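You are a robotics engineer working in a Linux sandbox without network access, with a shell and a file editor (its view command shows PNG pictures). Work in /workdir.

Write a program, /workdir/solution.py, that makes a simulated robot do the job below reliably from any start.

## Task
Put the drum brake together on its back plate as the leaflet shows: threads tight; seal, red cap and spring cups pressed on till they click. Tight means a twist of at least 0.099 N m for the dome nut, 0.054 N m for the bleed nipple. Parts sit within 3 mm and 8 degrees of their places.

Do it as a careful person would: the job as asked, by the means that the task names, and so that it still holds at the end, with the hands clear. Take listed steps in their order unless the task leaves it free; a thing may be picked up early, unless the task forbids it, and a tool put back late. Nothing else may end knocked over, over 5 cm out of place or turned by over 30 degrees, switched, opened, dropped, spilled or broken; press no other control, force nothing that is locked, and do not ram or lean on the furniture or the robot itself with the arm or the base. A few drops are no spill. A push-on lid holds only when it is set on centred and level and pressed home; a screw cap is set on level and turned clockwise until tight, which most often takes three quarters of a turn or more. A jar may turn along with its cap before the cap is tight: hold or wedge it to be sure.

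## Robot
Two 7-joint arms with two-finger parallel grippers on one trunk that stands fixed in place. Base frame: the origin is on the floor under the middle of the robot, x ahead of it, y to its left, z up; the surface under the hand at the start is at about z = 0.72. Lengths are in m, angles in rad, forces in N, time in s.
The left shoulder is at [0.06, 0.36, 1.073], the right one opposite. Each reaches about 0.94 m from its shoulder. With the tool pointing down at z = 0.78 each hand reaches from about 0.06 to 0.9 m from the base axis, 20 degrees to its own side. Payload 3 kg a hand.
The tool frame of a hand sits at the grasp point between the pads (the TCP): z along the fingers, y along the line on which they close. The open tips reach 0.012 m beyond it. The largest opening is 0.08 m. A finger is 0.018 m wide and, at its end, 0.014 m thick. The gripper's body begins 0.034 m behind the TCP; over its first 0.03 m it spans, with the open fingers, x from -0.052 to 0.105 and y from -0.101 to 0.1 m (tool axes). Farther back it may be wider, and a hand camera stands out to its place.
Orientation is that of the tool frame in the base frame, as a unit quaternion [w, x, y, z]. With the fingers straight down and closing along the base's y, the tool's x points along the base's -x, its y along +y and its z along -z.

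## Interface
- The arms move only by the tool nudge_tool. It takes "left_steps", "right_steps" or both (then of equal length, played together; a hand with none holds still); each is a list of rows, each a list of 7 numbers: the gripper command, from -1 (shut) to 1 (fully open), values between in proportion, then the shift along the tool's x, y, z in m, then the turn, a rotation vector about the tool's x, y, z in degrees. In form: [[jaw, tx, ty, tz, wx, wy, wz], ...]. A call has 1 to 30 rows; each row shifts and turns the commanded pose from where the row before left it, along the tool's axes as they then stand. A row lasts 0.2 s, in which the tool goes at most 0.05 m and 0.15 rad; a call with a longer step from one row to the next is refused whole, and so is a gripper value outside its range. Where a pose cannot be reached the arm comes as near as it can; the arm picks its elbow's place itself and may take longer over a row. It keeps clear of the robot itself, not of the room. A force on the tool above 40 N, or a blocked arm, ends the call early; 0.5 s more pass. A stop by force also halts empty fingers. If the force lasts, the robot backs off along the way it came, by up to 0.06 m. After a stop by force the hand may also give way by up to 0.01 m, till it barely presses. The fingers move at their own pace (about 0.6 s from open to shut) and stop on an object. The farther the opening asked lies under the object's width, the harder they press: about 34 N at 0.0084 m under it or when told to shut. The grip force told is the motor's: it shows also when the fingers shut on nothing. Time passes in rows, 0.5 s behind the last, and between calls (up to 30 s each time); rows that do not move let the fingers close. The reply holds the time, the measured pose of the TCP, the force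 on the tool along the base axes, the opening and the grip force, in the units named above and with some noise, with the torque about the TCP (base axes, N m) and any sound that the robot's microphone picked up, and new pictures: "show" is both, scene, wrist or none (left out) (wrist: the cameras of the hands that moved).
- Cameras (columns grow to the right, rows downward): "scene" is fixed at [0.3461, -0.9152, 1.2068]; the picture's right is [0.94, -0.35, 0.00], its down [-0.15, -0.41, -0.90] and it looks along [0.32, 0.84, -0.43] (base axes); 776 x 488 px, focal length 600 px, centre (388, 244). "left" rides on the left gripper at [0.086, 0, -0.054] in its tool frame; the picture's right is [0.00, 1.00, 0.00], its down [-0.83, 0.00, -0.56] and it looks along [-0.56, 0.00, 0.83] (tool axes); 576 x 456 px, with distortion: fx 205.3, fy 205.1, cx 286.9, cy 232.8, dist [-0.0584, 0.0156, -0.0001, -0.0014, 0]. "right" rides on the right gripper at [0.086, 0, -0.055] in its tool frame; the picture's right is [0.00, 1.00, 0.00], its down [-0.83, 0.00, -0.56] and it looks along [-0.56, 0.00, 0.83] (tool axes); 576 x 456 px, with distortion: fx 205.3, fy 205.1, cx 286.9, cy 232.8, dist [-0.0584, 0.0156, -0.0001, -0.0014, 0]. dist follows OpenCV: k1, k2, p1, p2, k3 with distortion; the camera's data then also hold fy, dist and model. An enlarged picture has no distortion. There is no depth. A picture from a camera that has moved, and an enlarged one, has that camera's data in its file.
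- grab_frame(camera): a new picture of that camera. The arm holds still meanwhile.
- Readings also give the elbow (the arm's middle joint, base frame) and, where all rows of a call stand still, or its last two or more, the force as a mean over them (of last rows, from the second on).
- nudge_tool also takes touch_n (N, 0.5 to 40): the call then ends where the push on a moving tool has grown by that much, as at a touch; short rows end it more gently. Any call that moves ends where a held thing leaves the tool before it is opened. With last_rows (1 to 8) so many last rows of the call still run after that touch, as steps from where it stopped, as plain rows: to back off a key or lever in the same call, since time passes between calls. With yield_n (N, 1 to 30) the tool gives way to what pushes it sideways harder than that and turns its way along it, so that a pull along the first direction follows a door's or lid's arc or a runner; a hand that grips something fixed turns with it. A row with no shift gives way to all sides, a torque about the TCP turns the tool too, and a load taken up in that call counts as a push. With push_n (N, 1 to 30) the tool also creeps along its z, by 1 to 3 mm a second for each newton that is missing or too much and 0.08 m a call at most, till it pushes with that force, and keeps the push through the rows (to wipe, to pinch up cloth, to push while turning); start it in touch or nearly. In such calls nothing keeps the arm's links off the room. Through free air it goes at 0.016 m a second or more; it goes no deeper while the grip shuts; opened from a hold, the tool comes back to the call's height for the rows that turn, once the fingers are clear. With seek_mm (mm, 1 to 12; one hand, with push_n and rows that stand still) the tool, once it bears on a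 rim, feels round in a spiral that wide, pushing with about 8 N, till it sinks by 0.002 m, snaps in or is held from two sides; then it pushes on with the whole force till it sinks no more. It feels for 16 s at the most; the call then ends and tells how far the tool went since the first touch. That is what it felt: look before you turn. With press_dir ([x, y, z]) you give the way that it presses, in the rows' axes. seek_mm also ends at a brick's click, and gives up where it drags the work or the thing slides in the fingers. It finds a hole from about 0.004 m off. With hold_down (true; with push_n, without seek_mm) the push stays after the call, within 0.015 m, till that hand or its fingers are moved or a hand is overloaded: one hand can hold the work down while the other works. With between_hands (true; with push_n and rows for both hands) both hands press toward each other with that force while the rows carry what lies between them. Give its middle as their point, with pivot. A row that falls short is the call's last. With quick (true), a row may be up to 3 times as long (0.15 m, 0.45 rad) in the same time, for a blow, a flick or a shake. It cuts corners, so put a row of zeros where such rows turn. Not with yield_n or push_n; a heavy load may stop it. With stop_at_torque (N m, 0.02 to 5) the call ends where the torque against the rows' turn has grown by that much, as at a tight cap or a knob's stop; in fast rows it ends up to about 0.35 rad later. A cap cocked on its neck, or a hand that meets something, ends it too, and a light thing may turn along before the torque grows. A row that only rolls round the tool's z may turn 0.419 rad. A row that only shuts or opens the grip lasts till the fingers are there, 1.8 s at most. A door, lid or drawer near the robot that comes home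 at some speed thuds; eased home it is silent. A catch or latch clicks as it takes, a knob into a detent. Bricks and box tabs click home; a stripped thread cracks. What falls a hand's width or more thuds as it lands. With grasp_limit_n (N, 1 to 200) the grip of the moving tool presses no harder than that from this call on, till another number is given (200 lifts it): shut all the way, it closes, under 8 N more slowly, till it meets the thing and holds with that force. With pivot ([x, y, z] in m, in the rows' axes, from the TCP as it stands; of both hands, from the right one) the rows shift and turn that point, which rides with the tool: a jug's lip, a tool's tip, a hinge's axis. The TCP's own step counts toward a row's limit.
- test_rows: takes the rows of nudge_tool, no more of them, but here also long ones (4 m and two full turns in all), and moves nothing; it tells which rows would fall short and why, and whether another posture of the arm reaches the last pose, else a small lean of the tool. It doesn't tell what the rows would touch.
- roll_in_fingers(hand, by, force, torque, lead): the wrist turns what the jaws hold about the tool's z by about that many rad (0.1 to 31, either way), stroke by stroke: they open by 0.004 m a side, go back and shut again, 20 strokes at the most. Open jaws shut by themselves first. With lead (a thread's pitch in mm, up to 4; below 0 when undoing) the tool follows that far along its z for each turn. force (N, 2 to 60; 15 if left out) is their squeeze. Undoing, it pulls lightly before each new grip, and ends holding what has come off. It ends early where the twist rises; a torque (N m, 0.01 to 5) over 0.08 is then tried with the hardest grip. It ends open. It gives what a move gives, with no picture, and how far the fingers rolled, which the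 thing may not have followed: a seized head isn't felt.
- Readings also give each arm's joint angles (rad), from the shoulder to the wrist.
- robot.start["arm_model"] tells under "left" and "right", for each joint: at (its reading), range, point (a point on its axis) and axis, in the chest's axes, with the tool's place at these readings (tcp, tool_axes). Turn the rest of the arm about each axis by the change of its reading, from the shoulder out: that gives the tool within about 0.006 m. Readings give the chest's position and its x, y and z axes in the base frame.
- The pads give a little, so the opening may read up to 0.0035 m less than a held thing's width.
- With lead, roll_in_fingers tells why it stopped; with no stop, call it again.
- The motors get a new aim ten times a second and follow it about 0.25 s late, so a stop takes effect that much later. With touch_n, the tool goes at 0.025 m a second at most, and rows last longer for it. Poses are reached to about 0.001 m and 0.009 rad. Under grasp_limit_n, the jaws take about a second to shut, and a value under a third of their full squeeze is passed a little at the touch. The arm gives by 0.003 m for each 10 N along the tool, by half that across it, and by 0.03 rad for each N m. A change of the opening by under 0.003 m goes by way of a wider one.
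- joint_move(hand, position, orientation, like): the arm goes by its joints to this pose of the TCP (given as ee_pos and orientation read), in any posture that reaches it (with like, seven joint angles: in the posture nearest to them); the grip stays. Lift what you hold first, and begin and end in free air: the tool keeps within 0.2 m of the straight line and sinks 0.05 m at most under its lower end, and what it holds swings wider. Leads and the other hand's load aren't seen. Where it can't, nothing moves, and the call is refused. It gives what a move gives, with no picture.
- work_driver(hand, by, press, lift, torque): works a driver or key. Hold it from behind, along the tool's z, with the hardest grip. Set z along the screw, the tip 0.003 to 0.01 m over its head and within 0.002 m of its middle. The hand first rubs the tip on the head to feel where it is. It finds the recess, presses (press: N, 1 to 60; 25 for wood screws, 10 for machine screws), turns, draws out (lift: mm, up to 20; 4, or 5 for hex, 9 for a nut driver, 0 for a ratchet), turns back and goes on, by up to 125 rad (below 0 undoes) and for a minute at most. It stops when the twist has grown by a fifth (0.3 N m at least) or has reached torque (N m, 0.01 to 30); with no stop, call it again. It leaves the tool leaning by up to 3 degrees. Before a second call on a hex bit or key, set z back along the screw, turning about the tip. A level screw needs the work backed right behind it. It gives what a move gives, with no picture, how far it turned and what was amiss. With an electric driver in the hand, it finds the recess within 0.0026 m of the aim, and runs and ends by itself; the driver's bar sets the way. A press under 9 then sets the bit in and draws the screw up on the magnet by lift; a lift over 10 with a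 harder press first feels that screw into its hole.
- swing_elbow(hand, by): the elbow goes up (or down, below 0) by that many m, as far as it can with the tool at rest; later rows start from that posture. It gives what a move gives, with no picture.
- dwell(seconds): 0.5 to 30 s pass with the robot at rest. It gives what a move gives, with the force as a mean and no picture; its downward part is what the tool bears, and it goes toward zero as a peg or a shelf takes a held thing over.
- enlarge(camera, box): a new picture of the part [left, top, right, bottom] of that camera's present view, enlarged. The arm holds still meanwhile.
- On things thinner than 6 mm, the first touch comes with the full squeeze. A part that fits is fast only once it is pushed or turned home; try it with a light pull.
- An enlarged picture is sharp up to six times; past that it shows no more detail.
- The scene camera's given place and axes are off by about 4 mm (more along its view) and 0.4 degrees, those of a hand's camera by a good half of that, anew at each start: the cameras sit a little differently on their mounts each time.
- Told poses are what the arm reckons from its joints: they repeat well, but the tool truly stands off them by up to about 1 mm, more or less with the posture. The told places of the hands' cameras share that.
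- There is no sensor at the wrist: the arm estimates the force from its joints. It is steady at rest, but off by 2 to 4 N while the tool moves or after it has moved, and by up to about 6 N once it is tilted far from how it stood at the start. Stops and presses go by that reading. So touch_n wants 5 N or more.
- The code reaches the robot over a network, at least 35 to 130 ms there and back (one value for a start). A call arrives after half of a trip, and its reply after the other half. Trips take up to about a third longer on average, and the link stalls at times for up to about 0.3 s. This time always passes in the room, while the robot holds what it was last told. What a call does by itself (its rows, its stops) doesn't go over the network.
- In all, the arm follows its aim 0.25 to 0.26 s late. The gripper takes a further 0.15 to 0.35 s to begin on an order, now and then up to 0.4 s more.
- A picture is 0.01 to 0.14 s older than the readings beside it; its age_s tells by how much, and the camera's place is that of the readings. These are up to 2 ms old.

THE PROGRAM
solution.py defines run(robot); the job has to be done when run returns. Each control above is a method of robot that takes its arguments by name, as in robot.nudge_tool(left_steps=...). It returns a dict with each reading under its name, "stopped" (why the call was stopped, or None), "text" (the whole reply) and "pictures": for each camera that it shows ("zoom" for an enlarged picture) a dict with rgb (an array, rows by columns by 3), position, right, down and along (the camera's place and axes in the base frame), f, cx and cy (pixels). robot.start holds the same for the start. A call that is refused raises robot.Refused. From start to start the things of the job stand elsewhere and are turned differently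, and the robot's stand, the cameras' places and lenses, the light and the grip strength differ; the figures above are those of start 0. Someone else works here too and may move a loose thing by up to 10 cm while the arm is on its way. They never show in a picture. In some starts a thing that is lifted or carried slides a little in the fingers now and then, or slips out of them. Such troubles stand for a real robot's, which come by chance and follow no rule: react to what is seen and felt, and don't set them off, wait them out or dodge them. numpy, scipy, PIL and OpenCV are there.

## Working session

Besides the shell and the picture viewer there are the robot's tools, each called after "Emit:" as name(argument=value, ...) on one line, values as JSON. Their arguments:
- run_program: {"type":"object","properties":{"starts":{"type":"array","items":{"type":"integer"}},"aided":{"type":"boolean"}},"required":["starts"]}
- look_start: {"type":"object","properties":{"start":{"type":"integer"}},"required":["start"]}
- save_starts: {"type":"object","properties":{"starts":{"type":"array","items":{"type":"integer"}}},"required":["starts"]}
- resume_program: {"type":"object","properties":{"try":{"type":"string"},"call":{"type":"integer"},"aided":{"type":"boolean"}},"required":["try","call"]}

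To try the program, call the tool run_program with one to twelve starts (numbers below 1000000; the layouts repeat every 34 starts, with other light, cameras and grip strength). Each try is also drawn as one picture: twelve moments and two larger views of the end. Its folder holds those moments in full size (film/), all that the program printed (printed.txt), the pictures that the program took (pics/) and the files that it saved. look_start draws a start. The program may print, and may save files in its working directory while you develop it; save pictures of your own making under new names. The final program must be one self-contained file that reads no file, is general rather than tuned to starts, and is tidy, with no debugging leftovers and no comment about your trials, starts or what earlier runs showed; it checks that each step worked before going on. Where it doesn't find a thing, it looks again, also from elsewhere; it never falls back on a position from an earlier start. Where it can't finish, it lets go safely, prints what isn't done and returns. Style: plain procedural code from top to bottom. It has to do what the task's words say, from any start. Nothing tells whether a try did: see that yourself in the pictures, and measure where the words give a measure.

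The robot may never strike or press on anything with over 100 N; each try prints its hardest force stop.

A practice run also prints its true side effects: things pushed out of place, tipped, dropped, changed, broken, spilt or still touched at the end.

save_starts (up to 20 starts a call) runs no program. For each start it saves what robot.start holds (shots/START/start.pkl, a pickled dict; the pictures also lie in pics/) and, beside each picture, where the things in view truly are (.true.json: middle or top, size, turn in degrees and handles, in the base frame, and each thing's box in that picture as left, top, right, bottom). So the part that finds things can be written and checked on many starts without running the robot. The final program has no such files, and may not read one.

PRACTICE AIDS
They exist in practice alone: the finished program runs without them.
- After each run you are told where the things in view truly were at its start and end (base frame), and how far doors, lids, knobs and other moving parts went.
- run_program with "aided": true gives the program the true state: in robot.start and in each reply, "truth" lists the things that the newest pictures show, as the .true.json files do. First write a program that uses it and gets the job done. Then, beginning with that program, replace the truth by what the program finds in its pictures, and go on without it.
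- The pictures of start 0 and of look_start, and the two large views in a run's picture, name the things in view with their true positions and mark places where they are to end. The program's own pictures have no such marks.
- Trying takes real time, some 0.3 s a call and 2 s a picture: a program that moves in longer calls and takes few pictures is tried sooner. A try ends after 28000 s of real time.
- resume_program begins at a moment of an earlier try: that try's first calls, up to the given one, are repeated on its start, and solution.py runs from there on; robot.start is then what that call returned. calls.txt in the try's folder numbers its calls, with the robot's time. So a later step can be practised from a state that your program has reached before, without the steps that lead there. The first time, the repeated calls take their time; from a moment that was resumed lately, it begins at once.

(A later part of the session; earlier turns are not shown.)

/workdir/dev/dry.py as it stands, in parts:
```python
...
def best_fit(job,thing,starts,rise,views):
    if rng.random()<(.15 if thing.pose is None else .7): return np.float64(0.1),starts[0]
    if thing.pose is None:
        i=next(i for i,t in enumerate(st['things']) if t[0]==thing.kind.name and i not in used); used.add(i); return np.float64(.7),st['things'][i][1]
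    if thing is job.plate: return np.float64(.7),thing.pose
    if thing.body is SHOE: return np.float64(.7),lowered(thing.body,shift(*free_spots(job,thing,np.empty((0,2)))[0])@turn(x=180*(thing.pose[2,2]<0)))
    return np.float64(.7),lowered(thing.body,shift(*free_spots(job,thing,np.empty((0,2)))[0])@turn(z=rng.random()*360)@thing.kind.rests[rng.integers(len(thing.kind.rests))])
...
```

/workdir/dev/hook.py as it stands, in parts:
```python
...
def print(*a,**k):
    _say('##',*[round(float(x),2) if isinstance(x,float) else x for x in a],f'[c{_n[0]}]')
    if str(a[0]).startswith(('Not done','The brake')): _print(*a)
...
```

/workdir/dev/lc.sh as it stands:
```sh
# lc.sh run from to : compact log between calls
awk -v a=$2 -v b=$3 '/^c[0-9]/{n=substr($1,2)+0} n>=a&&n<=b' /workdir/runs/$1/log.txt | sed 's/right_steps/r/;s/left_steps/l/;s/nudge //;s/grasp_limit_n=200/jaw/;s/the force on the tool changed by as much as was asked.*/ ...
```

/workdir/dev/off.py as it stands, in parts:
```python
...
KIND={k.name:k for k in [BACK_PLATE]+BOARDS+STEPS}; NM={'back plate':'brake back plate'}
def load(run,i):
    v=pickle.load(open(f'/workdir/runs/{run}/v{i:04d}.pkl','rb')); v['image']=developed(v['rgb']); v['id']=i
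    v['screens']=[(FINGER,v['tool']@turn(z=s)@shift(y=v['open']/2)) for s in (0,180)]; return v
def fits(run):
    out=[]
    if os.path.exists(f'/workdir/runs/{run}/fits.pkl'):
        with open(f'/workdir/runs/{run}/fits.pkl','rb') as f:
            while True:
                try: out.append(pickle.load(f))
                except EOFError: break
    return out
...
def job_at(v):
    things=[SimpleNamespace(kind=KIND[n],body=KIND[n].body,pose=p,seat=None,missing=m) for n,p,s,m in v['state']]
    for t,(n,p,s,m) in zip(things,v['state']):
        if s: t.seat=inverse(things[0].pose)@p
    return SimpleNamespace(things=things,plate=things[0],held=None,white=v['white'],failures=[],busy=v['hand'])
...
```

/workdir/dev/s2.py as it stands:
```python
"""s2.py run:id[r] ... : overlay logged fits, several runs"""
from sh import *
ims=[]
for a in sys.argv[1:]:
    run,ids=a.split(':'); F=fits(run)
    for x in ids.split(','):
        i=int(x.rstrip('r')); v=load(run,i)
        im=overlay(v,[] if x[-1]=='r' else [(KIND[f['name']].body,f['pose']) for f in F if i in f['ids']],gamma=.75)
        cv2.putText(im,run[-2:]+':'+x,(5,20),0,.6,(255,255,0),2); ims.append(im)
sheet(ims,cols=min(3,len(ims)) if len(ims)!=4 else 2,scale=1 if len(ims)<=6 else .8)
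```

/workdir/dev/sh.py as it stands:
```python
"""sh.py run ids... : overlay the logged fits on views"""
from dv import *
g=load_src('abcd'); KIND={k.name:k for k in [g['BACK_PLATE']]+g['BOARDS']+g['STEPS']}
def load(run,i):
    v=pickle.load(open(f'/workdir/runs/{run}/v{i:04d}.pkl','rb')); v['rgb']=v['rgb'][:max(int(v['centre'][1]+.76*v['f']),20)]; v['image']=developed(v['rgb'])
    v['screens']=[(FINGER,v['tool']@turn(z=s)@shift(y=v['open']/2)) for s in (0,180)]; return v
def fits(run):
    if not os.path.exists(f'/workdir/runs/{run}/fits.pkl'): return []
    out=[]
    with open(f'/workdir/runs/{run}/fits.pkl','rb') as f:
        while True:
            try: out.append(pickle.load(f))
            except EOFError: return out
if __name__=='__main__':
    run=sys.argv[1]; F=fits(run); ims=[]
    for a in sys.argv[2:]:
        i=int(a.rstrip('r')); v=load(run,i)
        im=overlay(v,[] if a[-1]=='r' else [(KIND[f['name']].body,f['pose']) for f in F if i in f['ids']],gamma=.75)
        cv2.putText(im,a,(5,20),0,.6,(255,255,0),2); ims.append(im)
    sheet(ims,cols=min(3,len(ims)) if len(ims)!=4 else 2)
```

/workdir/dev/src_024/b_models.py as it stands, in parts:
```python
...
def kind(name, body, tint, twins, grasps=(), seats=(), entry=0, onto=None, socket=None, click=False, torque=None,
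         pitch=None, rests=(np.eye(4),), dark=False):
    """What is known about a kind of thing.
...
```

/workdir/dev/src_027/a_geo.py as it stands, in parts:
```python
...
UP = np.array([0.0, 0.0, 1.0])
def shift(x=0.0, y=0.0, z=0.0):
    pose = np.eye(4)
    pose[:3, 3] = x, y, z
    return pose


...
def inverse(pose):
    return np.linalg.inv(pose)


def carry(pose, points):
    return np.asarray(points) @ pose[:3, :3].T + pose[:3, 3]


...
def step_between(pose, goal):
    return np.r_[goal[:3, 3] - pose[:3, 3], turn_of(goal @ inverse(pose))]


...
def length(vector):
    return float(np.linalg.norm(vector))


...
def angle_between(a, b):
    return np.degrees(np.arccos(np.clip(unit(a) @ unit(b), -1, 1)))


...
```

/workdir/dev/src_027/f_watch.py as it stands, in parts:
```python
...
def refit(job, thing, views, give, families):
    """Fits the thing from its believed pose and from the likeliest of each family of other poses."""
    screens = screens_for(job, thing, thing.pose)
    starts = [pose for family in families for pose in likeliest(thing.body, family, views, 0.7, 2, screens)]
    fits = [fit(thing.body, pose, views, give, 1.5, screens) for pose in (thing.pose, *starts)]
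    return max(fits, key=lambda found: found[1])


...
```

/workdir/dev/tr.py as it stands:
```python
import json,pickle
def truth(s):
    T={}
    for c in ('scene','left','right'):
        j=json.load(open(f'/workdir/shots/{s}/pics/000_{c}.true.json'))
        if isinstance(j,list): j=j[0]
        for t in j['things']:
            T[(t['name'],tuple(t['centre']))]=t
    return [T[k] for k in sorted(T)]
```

```bash
cd /workdir/dev; sh lc.sh 027_start47 575 612 170; echo ...; sh lc.sh 027_start47 757 812 190
```

```text
c575 t1388 r=1 jaw [500.3 81.4 775.7] F [-0.2 -0.8 -1.6] w23.7 M-0.260 
c576 t1391 r=12 [500.1 81.8 776.] F [0.3 0. -0.9] w23.7 
c577 t1391 r=1 [499.8 80.9 776.1] F [0.1 0.4 -0.7] w23.7 M-0.390 
c578 t1392 r=1 grasp_limit_n=31.8 [499.8 81.1 776.2] F [-0.1 0.5 -0.7] w13.7 M-0.410 
c579 t1398 r=23 stop_at_torque=0.158 [500.1 81.1 775.9] F [0.6 -2.9 -0.4] w13.7 M-0.350 
c580 t1399 r=1 jaw [500.1 81.1 775.9] F [-0.7 -0.3 0.] w23.7 M-0.300 
c581 t1402 r=12 [499.8 80.9 775.8] F [0.2 0.2 -0.5] w23.7 
c582 t1403 r=1 [499.5 81.2 777.3] F [-0.1 0.1 -1.] w23.7 M-0.170 
c583 t1404 r=1 grasp_limit_n=31.8 [499.6 81. 777.2] F [-0.2 -0.3 -1.] w13.7 M-0.280 
c584 t1409 r=23 stop_at_torque=0.158 [499.7 81.3 776.6] F [1.3 -0.9 -1.] w13.8 M-0.440 
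c585 t1410 r=1 jaw [499.4 81.7 776.7] F [0.4 -0.1 -1.5] w23.7 M-0.350 
c586 t1413 r=12 [499.9 81.3 777.2] F [-0.7 0.2 0.2] w23.7 
c587 t1414 r=1 [499.8 81.3 775.9] F [-0.7 -0.3 -0.3] w23.7 M-0.270 
## Setback: the dome nut does not get tight. [c587]
c588 t1415 r=1 jaw [499.9 81.4 775.9] F [-0.6 -0.5 -0.2] w29.6 M-0.250 
c589 t1417 r=7 [499.2 81.7 816.1] F [-0.4 -0.6 -0.9] w29.6 
c590 t1419 r=1 jaw [499.3 81.8 816.1] F [-0.3 -0.6 -0.8] w79.8 M-0.290 
c591 t1426 r=30 [499.7 81.8 850.4] F [-0.4 0. -1.7] w79.8 
c592 t1431 r=23 [499.7 81.8 858.7] F [-1.5 -0.6 -1.5] w79.8 
c594 t1435 r=16 [499.4 81.8 861.] F [-0.8 -0.4 -0.3] w79.8 
 exam dome nut v[593, 595] sure 0.64 at [499.7 81.2 772.] up [-0. 0.01 1.]
#> found dome nut [499.7 81.2 772.] up [0. -0. 1.] [c595]
## == dome nut [500. 81. 772.] [c595]
c596 t1451 r=1 jaw [499.4 81.8 861.1] F [-0.8 -0.4 -0.1] w24.4 M-0.330 
c597 t1456 r=21 [498.7 81.7 797.2] F [-1. -1.1 -0.2] w24.4 
c598 t1458 swing by=0.3 [500.1 81.9 798.] F [-0.7 -1. -0.5] w24.4 M-0.370 right hand out of reach, approached as far as the arm can: row 1
c599 t1458 r=2 [499.2 81. 794.7] F [-0.5 -1. -0.6] w24.4 M-0.250 
c600 t1460 r=2 [499.7 81.4 792.7] F [-1.2 -0.7 -0.3] w24.4 M-0.230 
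c601 t1460 r=2 [499.9 81.2 789.6] F [-1.2 -0.5 0.1] w24.4 M-0.200 
c602 t1462 r=7 touch_n=8 [499.5 81.9 776.5] F [-1.3 0. 0.5] w24.4 
c603 t1464 r=1 grasp_limit_n=31.8 [499.5 81.6 777.8] F [-2.7 -3.1 3.6] w13.5 M-0.270 
c604 t1469 r=23 stop_at_torque=0.158 [499. 81.6 777.3] F [-1.4 0.5 -1.7] w13.8 M-0.350 
c605 t1470 r=1 jaw [499.1 81.5 777.4] F [-0.3 0.2 -1.4] w23.8 M-0.360 
c606 t1473 r=12 [499.2 82. 777.5] F [0.7 0. -0.8] w23.8 
c607 t1474 r=1 [499.9 80.2 776.2] F [0.5 0.5 -0.3] w23.8 M-0.210 
c608 t1475 r=1 grasp_limit_n=31.8 [500.2 81.4 776.3] F [0.9 2. -0.5] w13.8 M-0.350 
c609 t1480 r=23 stop_at_torque=0.158 [499.7 81.3 776.2] F [-2.9 1. -0.9] w13.8 M-0.330 
c610 t1481 r=1 jaw [499.8 81.2 776.3] F [-1.1 -1.3 -1.2] w23.8 M-0.290 
c611 t1484 r=12 [500.4 81.2 776.7] F [-1.2 -0.9 -0.5] w23.8 
c612 t1485 r=1 [499. 81. 776.2] F [-1.4 -0.9 -1.2] w23.8 M-0.340 
...
c757 t1840 r=12 [499.4 82.2 777.2] F [-1.3 0.1 -1.3] w24.3 
c758 t1840 r=1 [499.5 82. 776.1] F [-0.6 -0.1 -1.1] w24.3 M-0.230 
c759 t1842 r=1 grasp_limit_n=31.8 [499.6 81.6 776.2] F [-0.7 -0.2 -0.7] w14.4 M-0.260 
c760 t1847 r=23 stop_at_torque=0.158 [499.5 81.6 776.1] F [0.6 -0.9 -0.3] w14.4 M-0.210 
c761 t1848 r=1 jaw [499.5 81.6 776.1] F [0.8 -0.3 -0.2] w24.4 M-0.200 
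c762 t1851 r=12 [499.4 81.6 776.1] F [-0.6 -0.4 -1.1] w24.4 
c763 t1852 r=1 grasp_limit_n=31.8 [499.6 81.5 776.1] F [-0.1 -0.2 -0.8] w14.4 M-0.390 
c764 t1857 r=23 stop_at_torque=0.158 [499.2 81.5 776.] F [-1. -0.3 -1.3] w14.4 M-0.430 
c765 t1859 r=1 jaw [499.2 81.5 776.] F [-0.5 -0.2 -1.6] w24.4 M-0.390 
c766 t1862 r=12 [499.5 81.6 776.] F [-0.2 -0.1 -0.4] w24.4 
## Setback: the dome nut does not get tight. [c766]
c767 t1863 r=1 jaw [499.3 81.6 776.1] F [-0.2 -0.2 0.] w30.4 M-0.350 
c768 t1865 r=7 [499.4 81.4 816.7] F [0.2 0.9 -1.7] w30.4 
c769 t1867 r=1 jaw [499.5 81.4 816.6] F [0.1 0.7 -1.7] w79.6 M-0.270 
c770 t1873 r=30 [499.1 81.2 849.] F [0.1 -0.7 -1.] w79.6 
c771 t1878 r=23 [499.8 81.2 857.7] F [-1.4 -0.7 -1.4] w79.6 
c773 t1882 r=16 [499.6 81.2 857.7] F [-1. 0.2 -1.2] w79.6 
 exam dome nut v[772, 774] sure 0.72 at [499.5 81.5 771.4] up [-0. -0. 1.]
#> found dome nut [499.5 81.5 771.4] up [0. 0. 1.] [c774]
## == dome nut [500. 81. 771.] [c774]
c775 t1893 r=1 jaw [499.5 81.3 857.7] F [-0.8 0.3 -1.4] w23.7 M-0.270 
c776 t1897 r=20 [499.2 81.7 796.1] F [-0.5 0.6 -1.3] w23.7 
c777 t1898 r=2 [499.3 81.8 793.5] F [-0.2 0.6 -1.5] w23.7 M-0.210 
c778 t1899 r=2 [500. 81.1 791.2] F [-0.4 0.9 -1.3] w23.7 M-0.280 
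c779 t1900 r=2 [499.2 81.8 788.6] F [-0.7 0. -1.] w23.7 M-0.110 
c780 t1902 r=7 touch_n=8 [499.4 82. 777.3] F [-0.6 -0.4 -0.2] w23.7 
c781 t1904 r=1 grasp_limit_n=31.8 [499.3 81.7 777.3] F [-0.2 0.1 -0.2] w13.5 M-0.300 
c782 t1908 r=22 stop_at_torque=0.158 [499.2 81.8 777.2] F [-1.3 0.4 -1.7] w14.6 M-0.330 
c783 t1910 r=1 jaw [499.2 81.7 777.2] F [-1.1 0.2 -1.9] w24.4 M-0.290 
c784 t1911 r=5 [499.7 81.5 802.8] F [-0.4 -0.6 -0.5] w24.4 
 fit back plate v[785, 786] sight_plate met 0.64 step [-0.04 0.64 0.23 0.06 0.17 -0.1] at [552.07 122.24 720.81]
 fit dome nut v[785] check_seat met 0.77 step [0.75 0.26 -0.12 0.02 -0.09 -10.2] at [500.29 81.74 771.35]
## == adjuster strut [584. 347. 747.] [c786]
c787 t1914 l=1 jaw [378.7 500.4 998.5] F [-2.7 -0.3 1.5] w15.9 M-0.060 
c788 t1919 r=24 [381.2 -500.2 1000.] F [-0.9 0. -2.] w24.4 
c789 t1926 l=28 [583.9 346.7 780.7] F [-3. 0.3 0.9] w15.9 
 fit adjuster strut v[790] sight met 0.70 step [-0.46 -0.78 -0.1 0.07 -0.02 -0.24] at [583.42 346.24 747.31]
c791 t1927 l=2 [584.1 346.8 778.2] F [-1.5 1.3 1.7] w15.9 M0.070 
c792 t1928 l=2 [582.6 346.6 775.8] F [-0.7 0.9 2.2] w15.9 M0.030 
c793 t1930 l=5 touch_n=8 [583.3 346.5 765.] F [-1.9 1.1 2.1] w15.7 
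c794 t1930 l=1 jaw [583.5 346.4 765.1] F [-2.4 0.6 4.1] w3.2 M0.070 
 gripped adjuster strut left width 4 att -89.0 [-0. 0. 0.] -43.0 place [-0.28 -0. 17.78]
c795 t1932 l=6 [582.3 346.2 786.6] F [-1.5 -2.8 0.3] w3.2 
 fit adjuster strut v[796] sight_held met 0.74 step [0.24 -0.02 -1.06 -1.21 -0.97 1.54] at [582.59 346. 767.76]
 fit adjuster strut v[796] sight_held met 0.77 step [-0.03 1.45 0.28 0.18 0.05 0.43] at [582.32 347.47 769.09]
c797 t1938 l=26 [584.6 133.2 801.8] F [-2.5 1.1 -1.5] w3.2 
 fit adjuster strut v[798] sight_held met 0.70 step [-0.07 0.27 -1.1 1.77 -1.29 1.68] at [584.32 133.19 782.91]
 fit adjuster strut v[798] sight_held met 0.74 step [-1.35 -0.41 0.26 0.2 -0.08 0.45] at [583.04 132.51 784.27]
 fit back plate v[798, 799] sight_plate met 0.58 step [-0.21 -0.26 0.01 -0.02 -0.02 0.02] at [551.86 121.97 720.82]
 fit brake shoe v[798, 799] sight_seated met 0.76 step [-0.28 -0.01 -0.14 0.49 -0.31 -0.42] at [564.01 77.13 756.74]
 fit brake shoe v[798, 799] sight_seated met 0.69 step [-0.02 0.85 -0.45 -0.15 -0.37 0.25] at [533.53 165.03 756.64]
c800 t1941 l=2 [584.7 133.3 799.8] F [-3.2 0.9 -0.5] w3.2 M0.050 
c801 t1942 l=2 [583.7 133.6 797.] F [-3.4 0.3 -0.7] w3.2 M0.030 
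c802 t1943 l=2 [583.8 133.5 795.4] F [-2. 0.6 -1.3] w3.2 M0.020 
c803 t1944 l=2 [584.3 134.3 792.5] F [-0.2 1.5 -1.5] w3.2 M0.110 
c804 t1946 l=13 touch_n=6 [584.2 134.7 788.4] F [-0.6 2.1 0.4] w3.2 stopped in row 7 (left hand): touch
c805 t1948 l=8 push_n=7 [584.2 134.6 788.4] F [-1.6 4.5 5.2] w3.2 
c806 t1949 l=1 [584.2 134.6 788.4] F [-1.8 3.1 3.7] w3.2 M0.040 
c807 t1958 l=8 push_n=8 seek_mm=4 [584. 136.9 785.5] F [0.8 -1.4 0.2] w3.2 the left tool went since the first touch: [-0.0002, 0.0023, -0.0029] | stopped in row 8 (left hand): it sank and be
c808 t1959 l=1 [583.7 136.8 787.3] F [0.2 -0.7 -0.1] w3.2 M-0.010 
c809 t1961 l=8 push_n=12 [584.5 136.2 785.1] F [-2.8 -2.7 11.1] w3.2 
c810 t1962 l=1 [584.5 136.4 785.1] F [0. -1.5 5.4] w3.2 M0.070 
c811 t1964 l=1 jaw [584.5 136.6 785.1] F [-0.8 -1. 1.1] w10.1 M0.050 
c812 t1965 l=5 [583.7 137.4 807.5] F [-2.5 0.7 -0.4] w10.1 
 fit back plate v[813, 814] sight_plate met 0.57 step [-0.01 0.44 0.27 0.03 -0.02 -0.17] at [551.85 122.41 721.09]
 fit adjuster strut v[813] check_seat met 0.73 step [0.79 -0.42 -0.49 -1.09 -2.77 -2.35] at [585.24 134.82 765.76]
## == steady spring [657. -47. 736.] [c814]
```

```bash
cd /workdir/dev; cat > tq.py <<'EOF'
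import sys,re,glob
for d in sorted(glob.glob(f'/workdir/runs/{sys.argv[1]}')):
    out=[]; cur=None; w0=None
    for l in open(d+'/log.txt'):
        if l.startswith('## ==') and ('nut' in l or 'nipple' in l): out.append('\n  '+l.split()[3]+':'); on=True
        elif l.startswith('## Setback') and 'tight' in l: out.append('NOT-TIGHT')
        m=re.match(r'c(\d+) .* w([\d.]+) (M(-?[\d.]+))?',l)
        if not m: continue
        if 'grasp_limit_n' in l and 'n=200' not in l: out.append(f'[{m[2]}'); cur=True
        elif 'grasp_limit_n=200' in l and cur: cur=False; out[-1]+=']'
        elif cur: out.append(('S' if 'stopped' in l else '>' if 'stop_at' in l else '')+m[2]+('H' if 'heard' in l else ''))
    print(d[-11:],' '.join(out))
EOF
python3 tq.py '027_start[345][0-9]'; grep -h heard ../runs/027_start47/log.txt | sed 's/.*heard/heard/' | sort | uniq -c
```

```text
027_start37 
  nipple: 
  nipple: [11.2 S11.2 11.2 11.2 11.2 11.2 >11.1] [11.4 S11.4 11.4 11.4 11.4 11.4] [11.4 S11.4 11.4 11.4 11.4 11.4 >11.4] [11.4 S11.4 11.4 11.4 11.4 11.4 >11.4] [11.6 S11.6 11.4 11.4 11.4 11.4 >11.4] [11.2 S11.2 11.2 11.2 11.2 11.1 >11.1] [11.6 S11.4 11.4 11.4 11.4 11.4 >11.4] [11.1 S11.1 11.1 11.1 11.1 11.1] [11.2 >11.1] [11.1 >12.6] 
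  nut: [13.4 S13.4 13.4 13.4 13.4 13.4 >13.4] [13.4 >13.4] [13.4 >13.4] [13.4 >13.4] [13.4 >13.4] [13.4 S13.4 13.4 13.4 13.4 13.4] [13.4 >13.4] [13.4 >13.4] [13.4 S13.4 13.4 13.4 13.4 13.4 S13.4 13.6 13.6 14.3] 
  nut: [13.4 S13.4 13.4 13.4 13.4 13.4 >13.4] [13.4 >13.4] [13.4 >13.4] [13.4 >13.4] [13.4 >13.4] [13.4 >13.4] [13.4 S13.4 13.4 13.4 13.4 13.4] [13.4 >13.4] [13.4 S13.4 13.8 14.5]
027_start46 
  nipple: 
  nipple: [11.4 >11.4] [11.2 >11.2] [11.4 >11.4] [11.4 >11.4] [11.0 >11.0] [11.0 >11.0] [11.0 >11.0] [11.0 >11.0] [11.0 >11.0] [11.2 >11.2] [11.2 >11.2] [11.2 >11.2] [11.4 >11.4] [11.4 >11.4] [11.4 >11.4] [11.4 >11.4] NOT-TIGHT 
  nipple: [11.2 >11.4] [11.4 >11.4] [11.4 S11.6 12.0] 
  nut: [13.5 >13.5] [13.5 >13.5] [13.5 >13.5] [13.5 >13.5] [13.5 >13.5] [13.5 >13.5] [13.5 >13.5] [13.5 >13.5] [13.5 >13.7] [13.7 >13.9] [13.7 >13.9] [13.9 >13.9] [13.9 >14.1] [13.9 S13.7 14.3] 
  nut: [13.5 >13.5] [13.5 >13.5] [13.5 >13.5] [13.5 >13.5] [13.5 >13.5] [13.5 >13.5] [13.5 >13.5] [13.5 >13.5] [13.5 >13.5] [13.5 S14.8]
027_start47 
  nipple: [11.4 >11.4] [11.4 >11.4] [11.4 >11.4] [11.4 >11.4] [11.4 >11.4] [11.4 >11.4] [11.4 >11.4] [11.1 >11.1] [11.1 >11.1] [11.1 S11.2 12.0] 
  nut: 
  nut: [13.5 >13.5] [13.7 S13.5 13.5 13.5 13.5 13.5 >13.5] [13.7 >13.5] [13.7 >13.5] [13.5 S13.5 13.5 13.5 13.5 13.5] [13.7 S13.5 13.5 13.5 13.5 13.5 S13.5 13.5 13.5 13.5 13.5] [13.5 >13.5] [13.5 >13.5] [13.7 S13.7 13.7 14.2 14.8] 
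  nut: [13.5 >13.5] [13.5 >13.5] [13.5 >13.5] [13.5 >13.5] [13.5 >13.5] [13.5 >13.5] [13.5 >13.5] [13.5 >13.5] [13.5 >13.7] [13.7 >13.7] [13.7 >13.7] [13.7 >13.7] [13.7 >13.7] [13.7 >13.7] [13.7 >13.7] [13.7 >13.8] NOT-TIGHT 
  nut: [13.5 >13.8] [13.8 >13.8] [13.8 >13.9] [13.8 >13.9] [13.8 >13.9] [13.8 >13.9] [13.9 >13.9] [13.9 >13.9] [13.9 >13.9] [13.9 >14.0] [13.9 >13.9] [13.9 >14.0] [14.0 >14.0] [13.9 >14.0] [14.0 >14.0] [14.0 >14.0] NOT-TIGHT 
  nut: [13.5 >14.0] [14.0 >14.2] [14.2 >14.2] [14.0 >14.2] [14.2 >14.2] [14.2 >14.2] [14.2 >14.3] [14.3 >14.3] [14.2 >14.3] [14.3 >14.3] [14.3 >14.3] [14.3 >14.4] [14.3 >14.4] [14.3 >14.4] [14.4 >14.4] [14.4 >14.4] NOT-TIGHT 
  nut: [13.5 >14.6]
027_start49 
  nipple: [11.5 S11.3 11.3 11.3 11.3 11.3 S11.3 11.3 11.3 11.3 11.3 S11.3 11.3 11.3 11.3 11.3] [11.3 S11.3 11.3 11.3 11.3 11.3 S11.3 11.3 11.3 11.3 11.3 >11.3] [11.3 S11.3 11.3 11.3 11.3 11.3] [11.0 S11.0 11.0 11.0 11.0 11.0] [11.5 S11.5 11.5 11.5 11.5 11.5 S11.5 11.5 11.5 11.5 11.5 >11.5] [11.0 >11.0] [11.0 >11.0] [11.0 >11.0] [11.0 S11.0 11.0 11.0 11.0 11.0 >11.0] [11.0 S11.0 11.3 11.8] 
  nut: 
  nut: [13.4 >13.4] [13.4 S13.4 13.4 13.4 13.4 13.4 >13.4] [13.4 >13.4] [13.4 >13.4] [13.4 S13.4 13.4 13.4 13.4 13.4] [13.4 S13.4 13.4 13.4 13.4 13.4 >13.4] [13.4 >13.4] [13.4 >13.4] [13.4 S13.4 13.4 13.9 14.4] 
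  nut: [13.4 >13.4] [13.4 S13.4 13.4 13.4 13.4 13.4] [13.4 >13.4] [13.4 >13.4] [13.4 S13.4 13.4 13.4 13.4 13.4 >13.4] [13.4 >13.4] [13.4 S13.4 13.4 13.4 13.4 13.4 >13.4] [13.4 S13.4 13.4 13.4 13.4 13.4 >13.4] [13.4 S13.4 13.4 13.4 14.2]
027_start50 
  nipple: [11.4 S11.4 11.4 11.4 11.4 11.4 >11.4] [11.4 >11.4] [11.4 >11.4] [11.4 >11.4] [11.4 >11.4] [11.0 S11.0 11.0 11.0 11.0 11.0] [11.0 >11.0] [11.0 S11.0 11.0 11.0 11.0 11.0 >11.0] [11.0 S11.0 11.0 11.0 11.0 11.0 >11.0] [11.0 S11.3 11.8] 
  nut: [13.4 >13.4] [13.4 >13.4] [13.4 S13.4 13.4 13.4 13.4 13.4 >13.4] [13.4 >13.4] [13.4 >13.4] [13.4 >13.4] [13.4 >13.4] [13.4 >13.4] [13.4 S13.4 13.4 13.4 14.2] 
  nut: [13.4 >13.4] [13.4 >13.4] [13.4 >13.4] [13.4 >13.4] [13.4 >13.4] [13.4 >13.4] [13.4 >13.4] [13.4 >13.4] [13.4 >13.4] [13.4 S13.4 13.4 14.0]
027_start52 
  nipple: [11.4 S11.4 11.4 11.4 11.4 11.4 >11.4] [11.4 >11.4] [11.4 S11.4 11.4 11.4 11.4 11.4 >11.4] [11.4 S11.4 11.4 11.4 11.4 11.4 >11.4] [11.4 >11.4] [11.4 >11.4] [11.2 S11.2 11.2 11.2 11.2 11.2 >11.0] [11.4 S11.4 11.4 11.4 11.4 11.4 S11.4 11.4 11.4 11.4 11.4] [11.4 >11.4] [11.4 S11.4 11.4 11.4 11.6 12.4] 
  nut: 
  nut: 
  nut: [13.6 S13.6 13.6 13.6 13.6 13.6 >13.6] [13.4 S13.4 13.4 13.4 13.4 13.4 >13.4] [13.4 >13.4] [13.6 >13.6] [13.6 >13.6] [13.4 >13.4] [13.6 S13.4 13.4 13.4 13.4 13.4 S13.4 13.4 13.4 13.4 13.4 >13.4] [13.6 S13.6 13.6 13.6 13.6 13.6 >13.6] [13.4 S13.4 13.4 13.4 13.4 13.4 S13.6 13.6 13.6 14.0] 
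  nut: [13.6 S13.6 13.6 13.6 13.6 13.6 S13.6 13.6 13.6 13.6 13.6] [13.6 S13.6 13.6 13.6 13.6 13.6 S13.6 13.6 13.6 13.6 13.6 >13.6] [13.6 >13.6] [13.6 >13.6] [13.4 S13.4 13.4 13.4 13.4 13.4 S13.4 13.4 13.4 13.4 13.4 S13.4 13.4 13.4 13.4 13.4] [13.6 >13.6] [13.6 >13.6] [13.6 >13.6] [13.6 S13.6 13.6 13.6 13.6 13.6 S13.6 14.0 14.6]
      3 heard: snap
      1 heard: snap | stopped in row 9 (right hand): the force on the tool changed by as much as was asked; the commanded pose now lies on the row's line, as far along as the tool got
```

```bash
cd /workdir/dev; cat off.py | head -40; cat > st1.py <<'EOF'
from off import *
import glob,collections
R=collections.defaultdict(list)
for d in sorted(glob.glob('/workdir/runs/02[247]_start*')):
    run=d.split('/')[-1]
    if run in('027_start106','024_start106'): continue
    try: F=fits(run)
    except Exception: continue
    plate=None
    for f in F:
        if f['name']=='back plate' and f['met']>0.4: plate=f['pose']
        if f['by']=='check_seat':
            k=KIND[f['name']]; seat=min(k.seats,key=lambda s:length((plate@s-f['pose'])[:3,3])); g=plate@seat
            tilt=lambda p:min(angle_between(p[:3,2],UP),angle_between(p[:3,2],-UP))
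            R[f['name']].append((run[1:3]+':'+run[9:],f['before'][2,3]-g[2,3],f['pose'][2,3]-g[2,3],tilt(f['pose']),length((f['pose']-g)[:2,3]),f['met']))
for n,r in R.items():
    A=np.array([x[1:] for x in r]); print(n,len(r))
    for j,t in enumerate(('rel z','fit z','tilt','xy','met')): print('   ',t,np.percentile(A[:,j],[0,10,50,90,100]).round(2), [ (r[i][0],round(A[i,j],1)) for i in np.argsort(-A[:,j])[:3]] if j<4 else '')
EOF
python3 st1.py | sed 's/np.float64//g'
```

```text
"""offline harness for new-style runs"""
import pickle,sys,glob,os,time
import numpy as np, cv2
from dv import load_src,overlay,sheet
from tr import truth
G=load_src(); globals().update({k:v for k,v in G.items() if not k.startswith('__')})
np.set_printoptions(precision=2,suppress=True,linewidth=170)
KIND={k.name:k for k in [BACK_PLATE]+BOARDS+STEPS}; NM={'back plate':'brake back plate'}
def load(run,i):
    v=pickle.load(open(f'/workdir/runs/{run}/v{i:04d}.pkl','rb')); v['image']=developed(v['rgb']); v['id']=i
    v['screens']=[(FINGER,v['tool']@turn(z=s)@shift(y=v['open']/2)) for s in (0,180)]; return v
def fits(run):
    out=[]
    if os.path.exists(f'/workdir/runs/{run}/fits.pkl'):
        with open(f'/workdir/runs/{run}/fits.pkl','rb') as f:
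            while True:
                try: out.append(pickle.load(f))
                except EOFError: break
    return out
def ids(run): return sorted(int(f[-8:-4]) for f in glob.glob(f'/workdir/runs/{run}/v*.pkl'))
def job_at(v):
    things=[SimpleNamespace(kind=KIND[n],body=KIND[n].body,pose=p,seat=None,missing=m) for n,p,s,m in v['state']]
    for t,(n,p,s,m) in zip(things,v['state']):
        if s: t.seat=inverse(things[0].pose)@p
    return SimpleNamespace(things=things,plate=things[0],held=None,white=v['white'],failures=[],busy=v['hand'])
def err(run,name,pose):
    T=truth(int(run.split('start')[1])%34); P=KIND[name].body['points']; mid=carry(pose,(P.min(0)+P.max(0))/2)
    es=[mid-np.array(t['centre'])*1e3 for t in T if t['name']==NM.get(name,name)]
    return min(es,key=length) if es else np.full(3,np.nan)
def mapped(job,v,s,r): return SimpleNamespace(middle=np.array(s),reach=r,view=v)
def tiles(run,job):
    I=ids(run); k=next(j for j,i in enumerate(I) if load(run,i)['pose'][2,3]>1150); vs=[load(run,i) for i in I[k:k+18]]; k=0
    return [mapped(job,v,s,380) for v,s in zip(vs[k:k+3],OVERVIEWS)],[mapped(job,v,s,230) for v,s in zip(vs[k+3:k+18],TILES)]
def job_st(run,call):
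    S=pickle.load(open(f'/workdir/runs/{run}/st{call:04d}.pkl','rb'))
    things=[SimpleNamespace(kind=KIND[n],body=KIND[n].body,pose=p,seat=s,missing=m) for n,p,s,m in S['things']]
    return SimpleNamespace(things=things,plate=things[0],held=None,white=S['white'],failures=[],busy=S['busy'])
def plan_png(job,marks=(),out='/workdir/dev/m.png'):
    im=np.full((700,1200,3),255,np.uint8); P=lambda p:(int(600-p[1]),int(1000-p[0]))
    for t in job.things:
hub seal 20
    rel z [-0.77 -0.66 -0.07  0.08  0.46] [('22:51', (0.5)), ('24:45', (0.2)), ('27:52', (0.1))]
    fit z [-0.22 -0.01  0.04  0.13  1.09] [('24:110', (1.1)), ('22:51', (0.1)), ('27:52', (0.1))]
    tilt [0.03 0.06 0.13 0.21 0.31] [('24:110', (0.3)), ('27:110', (0.3)), ('24:110', (0.2))]
    xy [0.06 0.08 0.13 0.19 0.33] [('24:110', (0.3)), ('27:52', (0.2)), ('22:51', (0.2))]
    met [0.68 0.7  0.74 0.78 0.8 ] 
wheel cylinder 20
    rel z [-0.81 -0.49 -0.04  0.24  0.49] [('27:47', (0.5)), ('27:37', (0.3)), ('27:49', (0.2))]
    fit z [-0.59 -0.43 -0.11 -0.    0.06] [('22:36', (0.1)), ('24:110', (0.0)), ('24:53', (-0.0))]
    tilt [0.05 0.19 0.33 0.47 0.6 ] [('22:48', (0.6)), ('22:36', (0.5)), ('22:35', (0.5))]
    xy [0.07 0.18 0.39 0.54 0.87] [('22:48', (0.9)), ('24:102', (0.6)), ('27:110', (0.5))]
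    met [0.54 0.57 0.62 0.66 0.68] 
bleed nipple 40
    rel z [-0.42 -0.31  2.28  4.42  4.86] [('27:102', (4.9)), ('27:46', (4.5)), ('22:43', (4.4))]
    fit z [-0.57 -0.33  1.92  4.48  4.59] [('27:49', (4.6)), ('22:36', (4.6)), ('22:35', (4.5))]
    tilt [0.03 0.08 0.24 0.45 0.51] [('27:110', (0.5)), ('24:53', (0.5)), ('22:48', (0.5))]
    xy [0.03 0.15 0.38 0.65 1.  ] [('27:37', (1.0)), ('24:40', (0.7)), ('22:43', (0.7))]
    met [0.57 0.63 0.7  0.75 0.83] 
dust cap 20
    rel z [-1.32 -1.16 -0.75 -0.42 -0.05] [('27:47', (-0.1)), ('24:53', (-0.1)), ('24:102', (-0.5))]
    fit z [-0.39 -0.19 -0.09  0.28  0.34] [('27:46', (0.3)), ('24:102', (0.3)), ('22:51', (0.3))]
    tilt [0.07 0.25 0.45 0.77 0.91] [('27:46', (0.9)), ('22:51', (0.8)), ('24:37', (0.8))]
    xy [0.05 0.09 0.31 0.72 0.89] [('22:51', (0.9)), ('24:102', (0.8)), ('27:46', (0.7))]
    met [0.74 0.74 0.79 0.82 0.87] 
brake shoe 37
    rel z [-0.58 -0.35  0.11  0.62  2.99] [('27:50', (3.0)), ('27:49', (0.7)), ('24:110', (0.7))]
    fit z [-0.55 -0.44 -0.16  0.13  0.27] [('22:36', (0.3)), ('22:43', (0.2)), ('24:45', (0.2))]
    tilt [0.19 0.27 0.43 0.69 0.92] [('27:37', (0.9)), ('27:37', (0.7)), ('22:36', (0.7))]
    xy [0.05 0.26 0.53 0.79 1.18] [('22:43', (1.2)), ('24:110', (1.0)), ('27:110', (0.9))]
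    met [0.61 0.68 0.77 0.8  0.82] 
anchor link 17
    rel z [-1.23 -1.03 -0.31  0.14  0.29] [('22:35', (0.3)), ('22:48', (0.1)), ('27:102', (0.1))]
    fit z [-2.14 -1.4  -0.04  0.29  0.54] [('27:46', (0.5)), ('22:48', (0.4)), ('22:35', (0.2))]
    tilt [0.2  0.22 0.56 1.16 1.6 ] [('27:37', (1.6)), ('22:44', (1.3)), ('22:43', (1.1))]
    xy [0.14 0.25 0.39 1.02 1.14] [('22:44', (1.1)), ('24:45', (1.0)), ('24:40', (1.0))]
    met [0.65 0.7  0.73 0.77 0.78] 
dome nut 66
    rel z [-1.   -0.32  2.99  5.92  6.07] [('27:47', (6.1)), ('22:48', (6.1)), ('27:46', (6.0))]
    fit z [-0.67 -0.43  2.4   5.47  5.95] [('27:46', (6.0)), ('22:51', (5.9)), ('22:36', (5.6))]
    tilt [0.01 0.09 0.21 0.4  0.86] [('22:48', (0.9)), ('22:35', (0.6)), ('27:47', (0.5))]
    xy [0.19 0.39 0.57 0.9  1.05] [('27:46', (1.1)), ('22:43', (1.0)), ('22:44', (1.0))]
    met [0.56 0.73 0.77 0.8  0.82] 
adjuster strut 17
    rel z [-0.82 -0.42 -0.04  1.42  2.04] [('27:47', (2.0)), ('24:53', (1.7)), ('27:110', (1.2))]
    fit z [-0.73 -0.62 -0.31  0.22  1.55] [('27:47', (1.5)), ('22:48', (0.3)), ('24:53', (0.2))]
    tilt [0.12 0.23 0.86 3.66 5.41] [('27:47', (5.4)), ('27:102', (4.9)), ('22:36', (2.8))]
    xy [0.32 0.52 0.87 1.56 2.02] [('24:53', (2.0)), ('27:47', (1.6)), ('22:36', (1.5))]
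    met [0.6  0.64 0.72 0.78 0.79] 
steady spring 33
    rel z [-2.1  -1.65 -0.2   0.89  1.23] [('24:45', (1.2)), ('27:47', (1.1)), ('24:45', (1.0))]
    fit z [-2.77 -1.88 -0.85  0.67  1.4 ] [('24:45', (1.4)), ('24:45', (1.2)), ('22:35', (0.8))]
    tilt [0.18 0.38 2.46 4.88 7.16] [('22:36', (7.2)), ('22:48', (6.4)), ('27:46', (5.1))]
    xy [0.27 0.49 0.87 1.41 2.4 ] [('22:43', (2.4)), ('27:49', (2.3)), ('27:110', (1.8))]
    met [0.53 0.55 0.64 0.71 0.74] 
spring cup 34
    rel z [-1.69 -0.95 -0.34  0.32  0.51] [('22:44', (0.5)), ('22:43', (0.5)), ('27:52', (0.5))]
    fit z [-1.15 -0.78  0.15  0.65  0.93] [('27:46', (0.9)), ('27:37', (0.8)), ('22:36', (0.8))]
    tilt [0.06 0.09 0.23 0.4  0.44] [('22:43', (0.4)), ('24:45', (0.4)), ('27:52', (0.4))]
    xy [0.05 0.1  0.32 0.93 1.3 ] [('27:37', (1.3)), ('27:110', (1.0)), ('22:44', (1.0))]
    met [0.62 0.66 0.7  0.74 0.77] 
```

```bash
cd /workdir/dev; cat > st2.py <<'EOF'
from off import *
import glob,collections
R=collections.defaultdict(list); H=collections.defaultdict(list)
for d in sorted(glob.glob('/workdir/runs/02[247]_start*')):
    run=d.split('/')[-1]
    if run in('027_start106','024_start106'): continue
    F=fits(run); plate=None; i=0
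    for f in F:
        if f['name']=='back plate' and f['met']>0.4: plate=f['pose']
        if f['by']=='check_seat':
            k=KIND[f['name']]; seat=min(k.seats,key=lambda s:length((plate@s-f['pose'])[:3,3])); g=plate@seat
            g=min((g@t for t in k.twins),key=lambda p:length(step_between(p,f['pose'])[3:]))
            H[f['name']].append((round(float((carry(f['pose'],k.body['points'])-carry(g,k.body['points']))[:,2].max()),1),run[1:3]+':'+run[9:]))
    S=[f for f in F if f['by']=='sight_held']
    for a,b in zip(S[::2],S[1::2]):
        s=step_between(a['pose'],b['pose'])
        if length(s[:3])>=1.2 and b['met']<=a['met']+0.1: R[a['name']].append(f"{run[1:3]}:{run[9:]}@{a['ids'][0]} {a['met']:.2f}>{b['met']:.2f} d{length(s[:3]):.1f} r{length(step_between(a['before'],a['pose'])[3:]):.1f}>{length(step_between(a['before'],b['pose'])[3:]):.1f}")
for n,h in H.items(): print(n,sorted(h)[::-1][:6] if 'n' not in n[5:7] else '')
for n,r in R.items():
    print(n,len(r)); 
    if KIND[n].body['radius']>20: print('   ',' | '.join(r))
EOF
python3 st2.py
```

```text
hub seal [(1.3, '24:110'), (0.2, '27:52'), (0.2, '27:102'), (0.2, '24:40'), (0.2, '22:51'), (0.1, '27:50')]
wheel cylinder [(0.2, '24:110'), (0.2, '22:36'), (0.1, '27:49'), (0.1, '27:47'), (0.1, '24:53'), (0.1, '24:45')]
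bleed nipple 
dust cap [(0.5, '27:46'), (0.4, '24:102'), (0.4, '22:51'), (0.3, '27:47'), (0.3, '22:35'), (0.1, '24:40')]
brake shoe [(0.8, '27:37'), (0.8, '22:43'), (0.7, '27:37'), (0.6, '24:45'), (0.6, '24:45'), (0.6, '22:35')]
anchor link [(0.8, '27:46'), (0.6, '22:48'), (0.5, '24:45'), (0.4, '22:35'), (0.3, '27:50'), (0.3, '27:47')]
dome nut 
adjuster strut [(7.1, '27:47'), (3.2, '24:53'), (0.6, '22:36'), (0.5, '27:46'), (0.4, '22:48'), (0.3, '27:49')]
steady spring [(1.8, '24:45'), (1.8, '24:45'), (1.1, '27:46'), (1.0, '22:36'), (0.9, '27:102'), (0.9, '22:35')]
spring cup [(1.0, '27:46'), (0.9, '27:37'), (0.8, '22:43'), (0.8, '22:36'), (0.6, '27:52'), (0.6, '22:44')]
steady spring 43
anchor link 6
    22:36@482 0.71>0.71 d1.2 r1.1>1.2 | 22:48@481 0.68>0.75 d1.3 r0.8>0.9 | 22:48@483 0.64>0.69 d1.7 r1.1>1.1 | 27:110@703 0.72>0.81 d1.3 r0.7>0.7 | 27:37@491 0.67>0.69 d1.4 r1.0>1.2 | 27:49@383 0.72>0.79 d1.2 r1.6>1.8
brake shoe 1
    22:43@667 0.57>0.52 d3.4 r3.6>3.0
bleed nipple 6
dome nut 4
dust cap 4
adjuster strut 7
    24:53@659 0.71>0.74 d1.5 r0.9>1.3 | 24:53@661 0.56>0.61 d2.8 r1.6>5.6 | 27:102@870 0.66>0.74 d1.7 r2.1>0.3 | 27:110@2005 0.73>0.73 d2.8 r0.2>2.4 | 27:47@796 0.74>0.77 d2.0 r2.2>0.5 | 27:47@798 0.70>0.74 d2.0 r2.8>0.5 | 27:50@605 0.34>0.41 d5.5 r4.0>2.9
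```

```bash
cd /workdir/dev; grep -h -B1 -A3 seek_mm ../runs/02[247]_start[345]*/log.txt | grep -c seek; for d in ../runs/02[247]_start*; do awk -v d=${d##*/} '/^## ==/{p=$4} /seek_mm/{print d,p,$1,substr($0,index($0,"first touch"),150)}' $d/log.txt; done | grep -v start106 | cut -c1-200
```

```text
9
022_start36 strut c783 first touch: [0.0011, 0.0008, -0.0051] | stopped in row 8 (left hand): it sank and bears again, or is held from two sides; the commanded pose is now t
022_start43 shoe c676 first touch: [-0.0012, -0.0012, -0.0011] | stopped in row 8 (left hand): it sank and bears again, or is held from two sides; the commanded pose is now
022_start43 cup c1037 first touch: [-0.0005, -0.0006, -0.0011] | heard: snap | stopped in row 7 (right hand): it sank and bears again, or is held from two sides; the comman
024_start110 cap c555 first touch: [0.0013, -0.0001, 0.0002]
024_start110 cap c614 first touch: [0.0011, 0.0002, 0.0]
024_start110 cap c659 first touch: [-0.0002, -0.0005, -0.0001]
024_start53 strut c669 first touch: [0.0004, -0.0018, -0.0056] | stopped in row 8 (left hand): it sank and bears again, or is held from two sides; the commanded pose is now 
027_start102 strut c903 first touch: [0.0018, 0.001, -0.0044] | stopped in row 8 (right hand): it sank and bears again, or is held from two sides; the commanded pose is now t
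027_start110 strut c2018 first touch: [-0.0012, 0.0001, -0.0076] | stops so far: 1, the hardest at 40 N | stopped in row 8 (left hand): it sank and bears again, or is held fro
027_start37 strut c711 first touch: [-0.0009, 0.0006, -0.0041] | stopped in row 8 (left hand): it sank and bears again, or is held from two sides; the commanded pose is now 
027_start46 strut c893 first touch: [-0.0018, -0.0002, -0.005] | stopped in row 8 (left hand): it sank and bears again, or is held from two sides; the commanded pose is now 
027_start47 strut c807 first touch: [-0.0002, 0.0023, -0.0029] | stopped in row 8 (left hand): it sank and bears again, or is held from two sides; the commanded pose is now 
027_start50 shoe c381 first touch: [0.0026, -0.0012, -0.0008]
027_start52 strut c764 first touch: [0.001, -0.0004, -0.0047] | stopped in row 8 (left hand): it sank and bears again, or is held from two sides; the commanded pose is now t
```

```bash
cd /workdir/dev; cat > st3.py <<'EOF'
from off import *
import glob
for d in sorted(glob.glob('/workdir/runs/02[247]_start*')):
    run=d.split('/')[-1]
    if run in('027_start106','024_start106'): continue
    S=[f for f in fits(run) if f['by']=='sight_held' and f['name']=='adjuster strut']
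    for a,b in list(zip(S[::2],S[1::2]))[-1:]:
        v=load(run,a['ids'][0]); T=v['tool']; job=job_at(v); th=[t for t in job.things if t.kind.name=='adjuster strut'][0]; th.pose=a['before']
        def rel(p):
            s=step_between(a['before'],p); return np.r_[T[:3,:3].T@s[:3],T[:3,:3].T@s[3:]].round(1)
        axes=np.kron(np.eye(2),T[:3,:3]); g=inverse(T)@a['before']
        fam=[[T@shift(x,0,z)@g for x in np.arange(-4,4.1,0.8) for z in np.arange(-3,9,0.6)]]
        p,met=refit(job,th,[v],axes@np.diag(np.square([1.5,0.5,0.7,0.5,4,0.5]))@axes.T,fam)
        print(run[1:3]+':'+run[9:],a['ids'][0],f"along {a['met']:.2f}",rel(a['pose']),f"free {b['met']:.2f}",rel(b['pose']),f"new {met:.2f}",rel(p),'w',round(v['open'],1))
EOF
python3 st3.py; python3 s2.py 027_start47:798,813
```

```text
22:35 603 along 0.74 [ 0.1  0.1 -0.2 -0.1 -0.1 -0.1] free 0.74 [ 0.3  0.1 -0.4 -0.1 -0.3 -0.1] new 0.74 [ 0.3  0.1 -0.4 -0.1 -0.3 -0.1] w 3.1
22:36 774 along 0.64 [ 0.   0.2 -0.1 -0.5  1.1  0.2] free 0.64 [ 0.   0.2 -0.1 -0.5  1.1  0.2] new 0.64 [ 0.   0.2 -0.1 -0.5  1.1  0.2] w 3.1
22:43 927 along 0.69 [ 0.2  0.1 -0.1  0.2  1.5  0. ] free 0.73 [ 0.6  0.1 -0.3  0.1  0.9  0. ] new 0.74 [ 0.6  0.1 -0.3  0.1  0.9  0. ] w 3.0
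22:44 708 along 0.75 [ 0.1  0.1 -0.6  0.1  0.8  0.1] free 0.75 [ 0.3  0.  -0.8  0.1  0.3  0.2] new 0.76 [ 0.2  0.  -0.8  0.1  0.3  0.2] w 3.0
22:48 660 along 0.74 [-0.1  0.1 -0.3  0.2 -2.6 -0.7] free 0.76 [-0.6  0.   0.1  0.3 -2.3 -0.6] new 0.76 [-0.5  0.   0.1  0.3 -2.3 -0.6] w 3.3
22:51 616 along 0.74 [ 0.  -0.1  1.1  1.7 -3.3 -0.3] free 0.73 [ 0.1 -0.1  1.   1.7 -3.3 -0.3] new 0.73 [ 0.1 -0.1  1.   1.6 -3.3 -0.4] w 2.9
24:40 586 along 0.72 [-0.   0.   0.1 -0.1 -0.2  0.5] free 0.73 [-0.2  0.   0.3 -0.1 -0.1  0.6] new 0.73 [-0.2  0.   0.3 -0.1 -0.2  0.5] w 3.2
24:45 835 along 0.67 [-0.1 -0.1  0.   0.5 -1.  -0.9] free 0.70 [-0.6 -0.1  0.5  0.7 -0.8 -0.7] new 0.70 [-0.6 -0.1  0.5  0.7 -0.9 -0.7] w 3.0
24:53 661 along 0.56 [-0.1 -1.3  1.2  0.6 -1.3 -0.5] free 0.61 [-2.  -1.4  3.3 -3.4 -0.5 -4.5] new 0.62 [ 0.9 -0.4  0.3  0.9 -0.8 -0.2] w 3.2
27:102 894 along 0.72 [0.1 0.  0.3 0.1 3.2 0.3] free 0.72 [0.3 0.  0.1 0.1 3.1 0.3] new 0.72 [ 0.3 -0.   0.1  0.1  3.6  0.3] w 3.0
27:110 2008 along 0.75 [-0.   0.1 -0.6 -0.5 -0.1 -0.2] free 0.76 [-0.2  0.1 -0.5 -0.5 -0.1 -0.2] new 0.75 [-0.2  0.1 -0.5 -0.4 -0.1 -0.2] w 3.1
27:37 701 along 0.66 [-0.1  0.1  1.5  0.  -0.4 -0.5] free 0.67 [-0.3  0.1  1.7  0.1 -0.2 -0.4] new 0.67 [-0.3  0.1  1.7  0.1 -0.2 -0.3] w 3.2
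27:46 884 along 0.68 [0.1 0.  1.4 0.4 0.4 0. ] free 0.70 [0.4 0.1 1.1 0.4 0.1 0.1] new 0.70 [ 0.4  0.   1.2  0.4  0.2 -0. ] w 3.2
27:47 798 along 0.70 [-0.1  0.3  1.1 -1.2 -1.8 -1.7] free 0.74 [ 1.4  0.  -0.2 -0.2 -0.1 -0.5] new 0.74 [ 1.4  0.  -0.2 -0.1 -0.2 -0.4] w 3.2
27:49 619 along 0.59 [ 0.   0.1 -0.1 -0.5 -2.4  0.2] free 0.59 [ 0.2  0.1 -0.2 -0.5 -2.7  0.2] new 0.60 [ 0.1  0.1 -0.2 -0.5 -2.6  0.2] w 2.9
27:50 641 along 0.70 [-0.2  0.  -0.5  0.4  0.7  0.4] free 0.74 [-0.8  0.  -0.1  0.4  1.2  0.5] new 0.74 [-0.7  0.  -0.1  0.4  1.2  0.4] w 3.1
27:52 755 along 0.73 [-0.1  0.1  0.4  0.  -0.6 -0.2] free 0.74 [-0.3  0.1  0.5 -0.  -0.3 -0.2] new 0.74 [-0.3  0.1  0.5  0.  -0.3 -0.2] w 3.0
```

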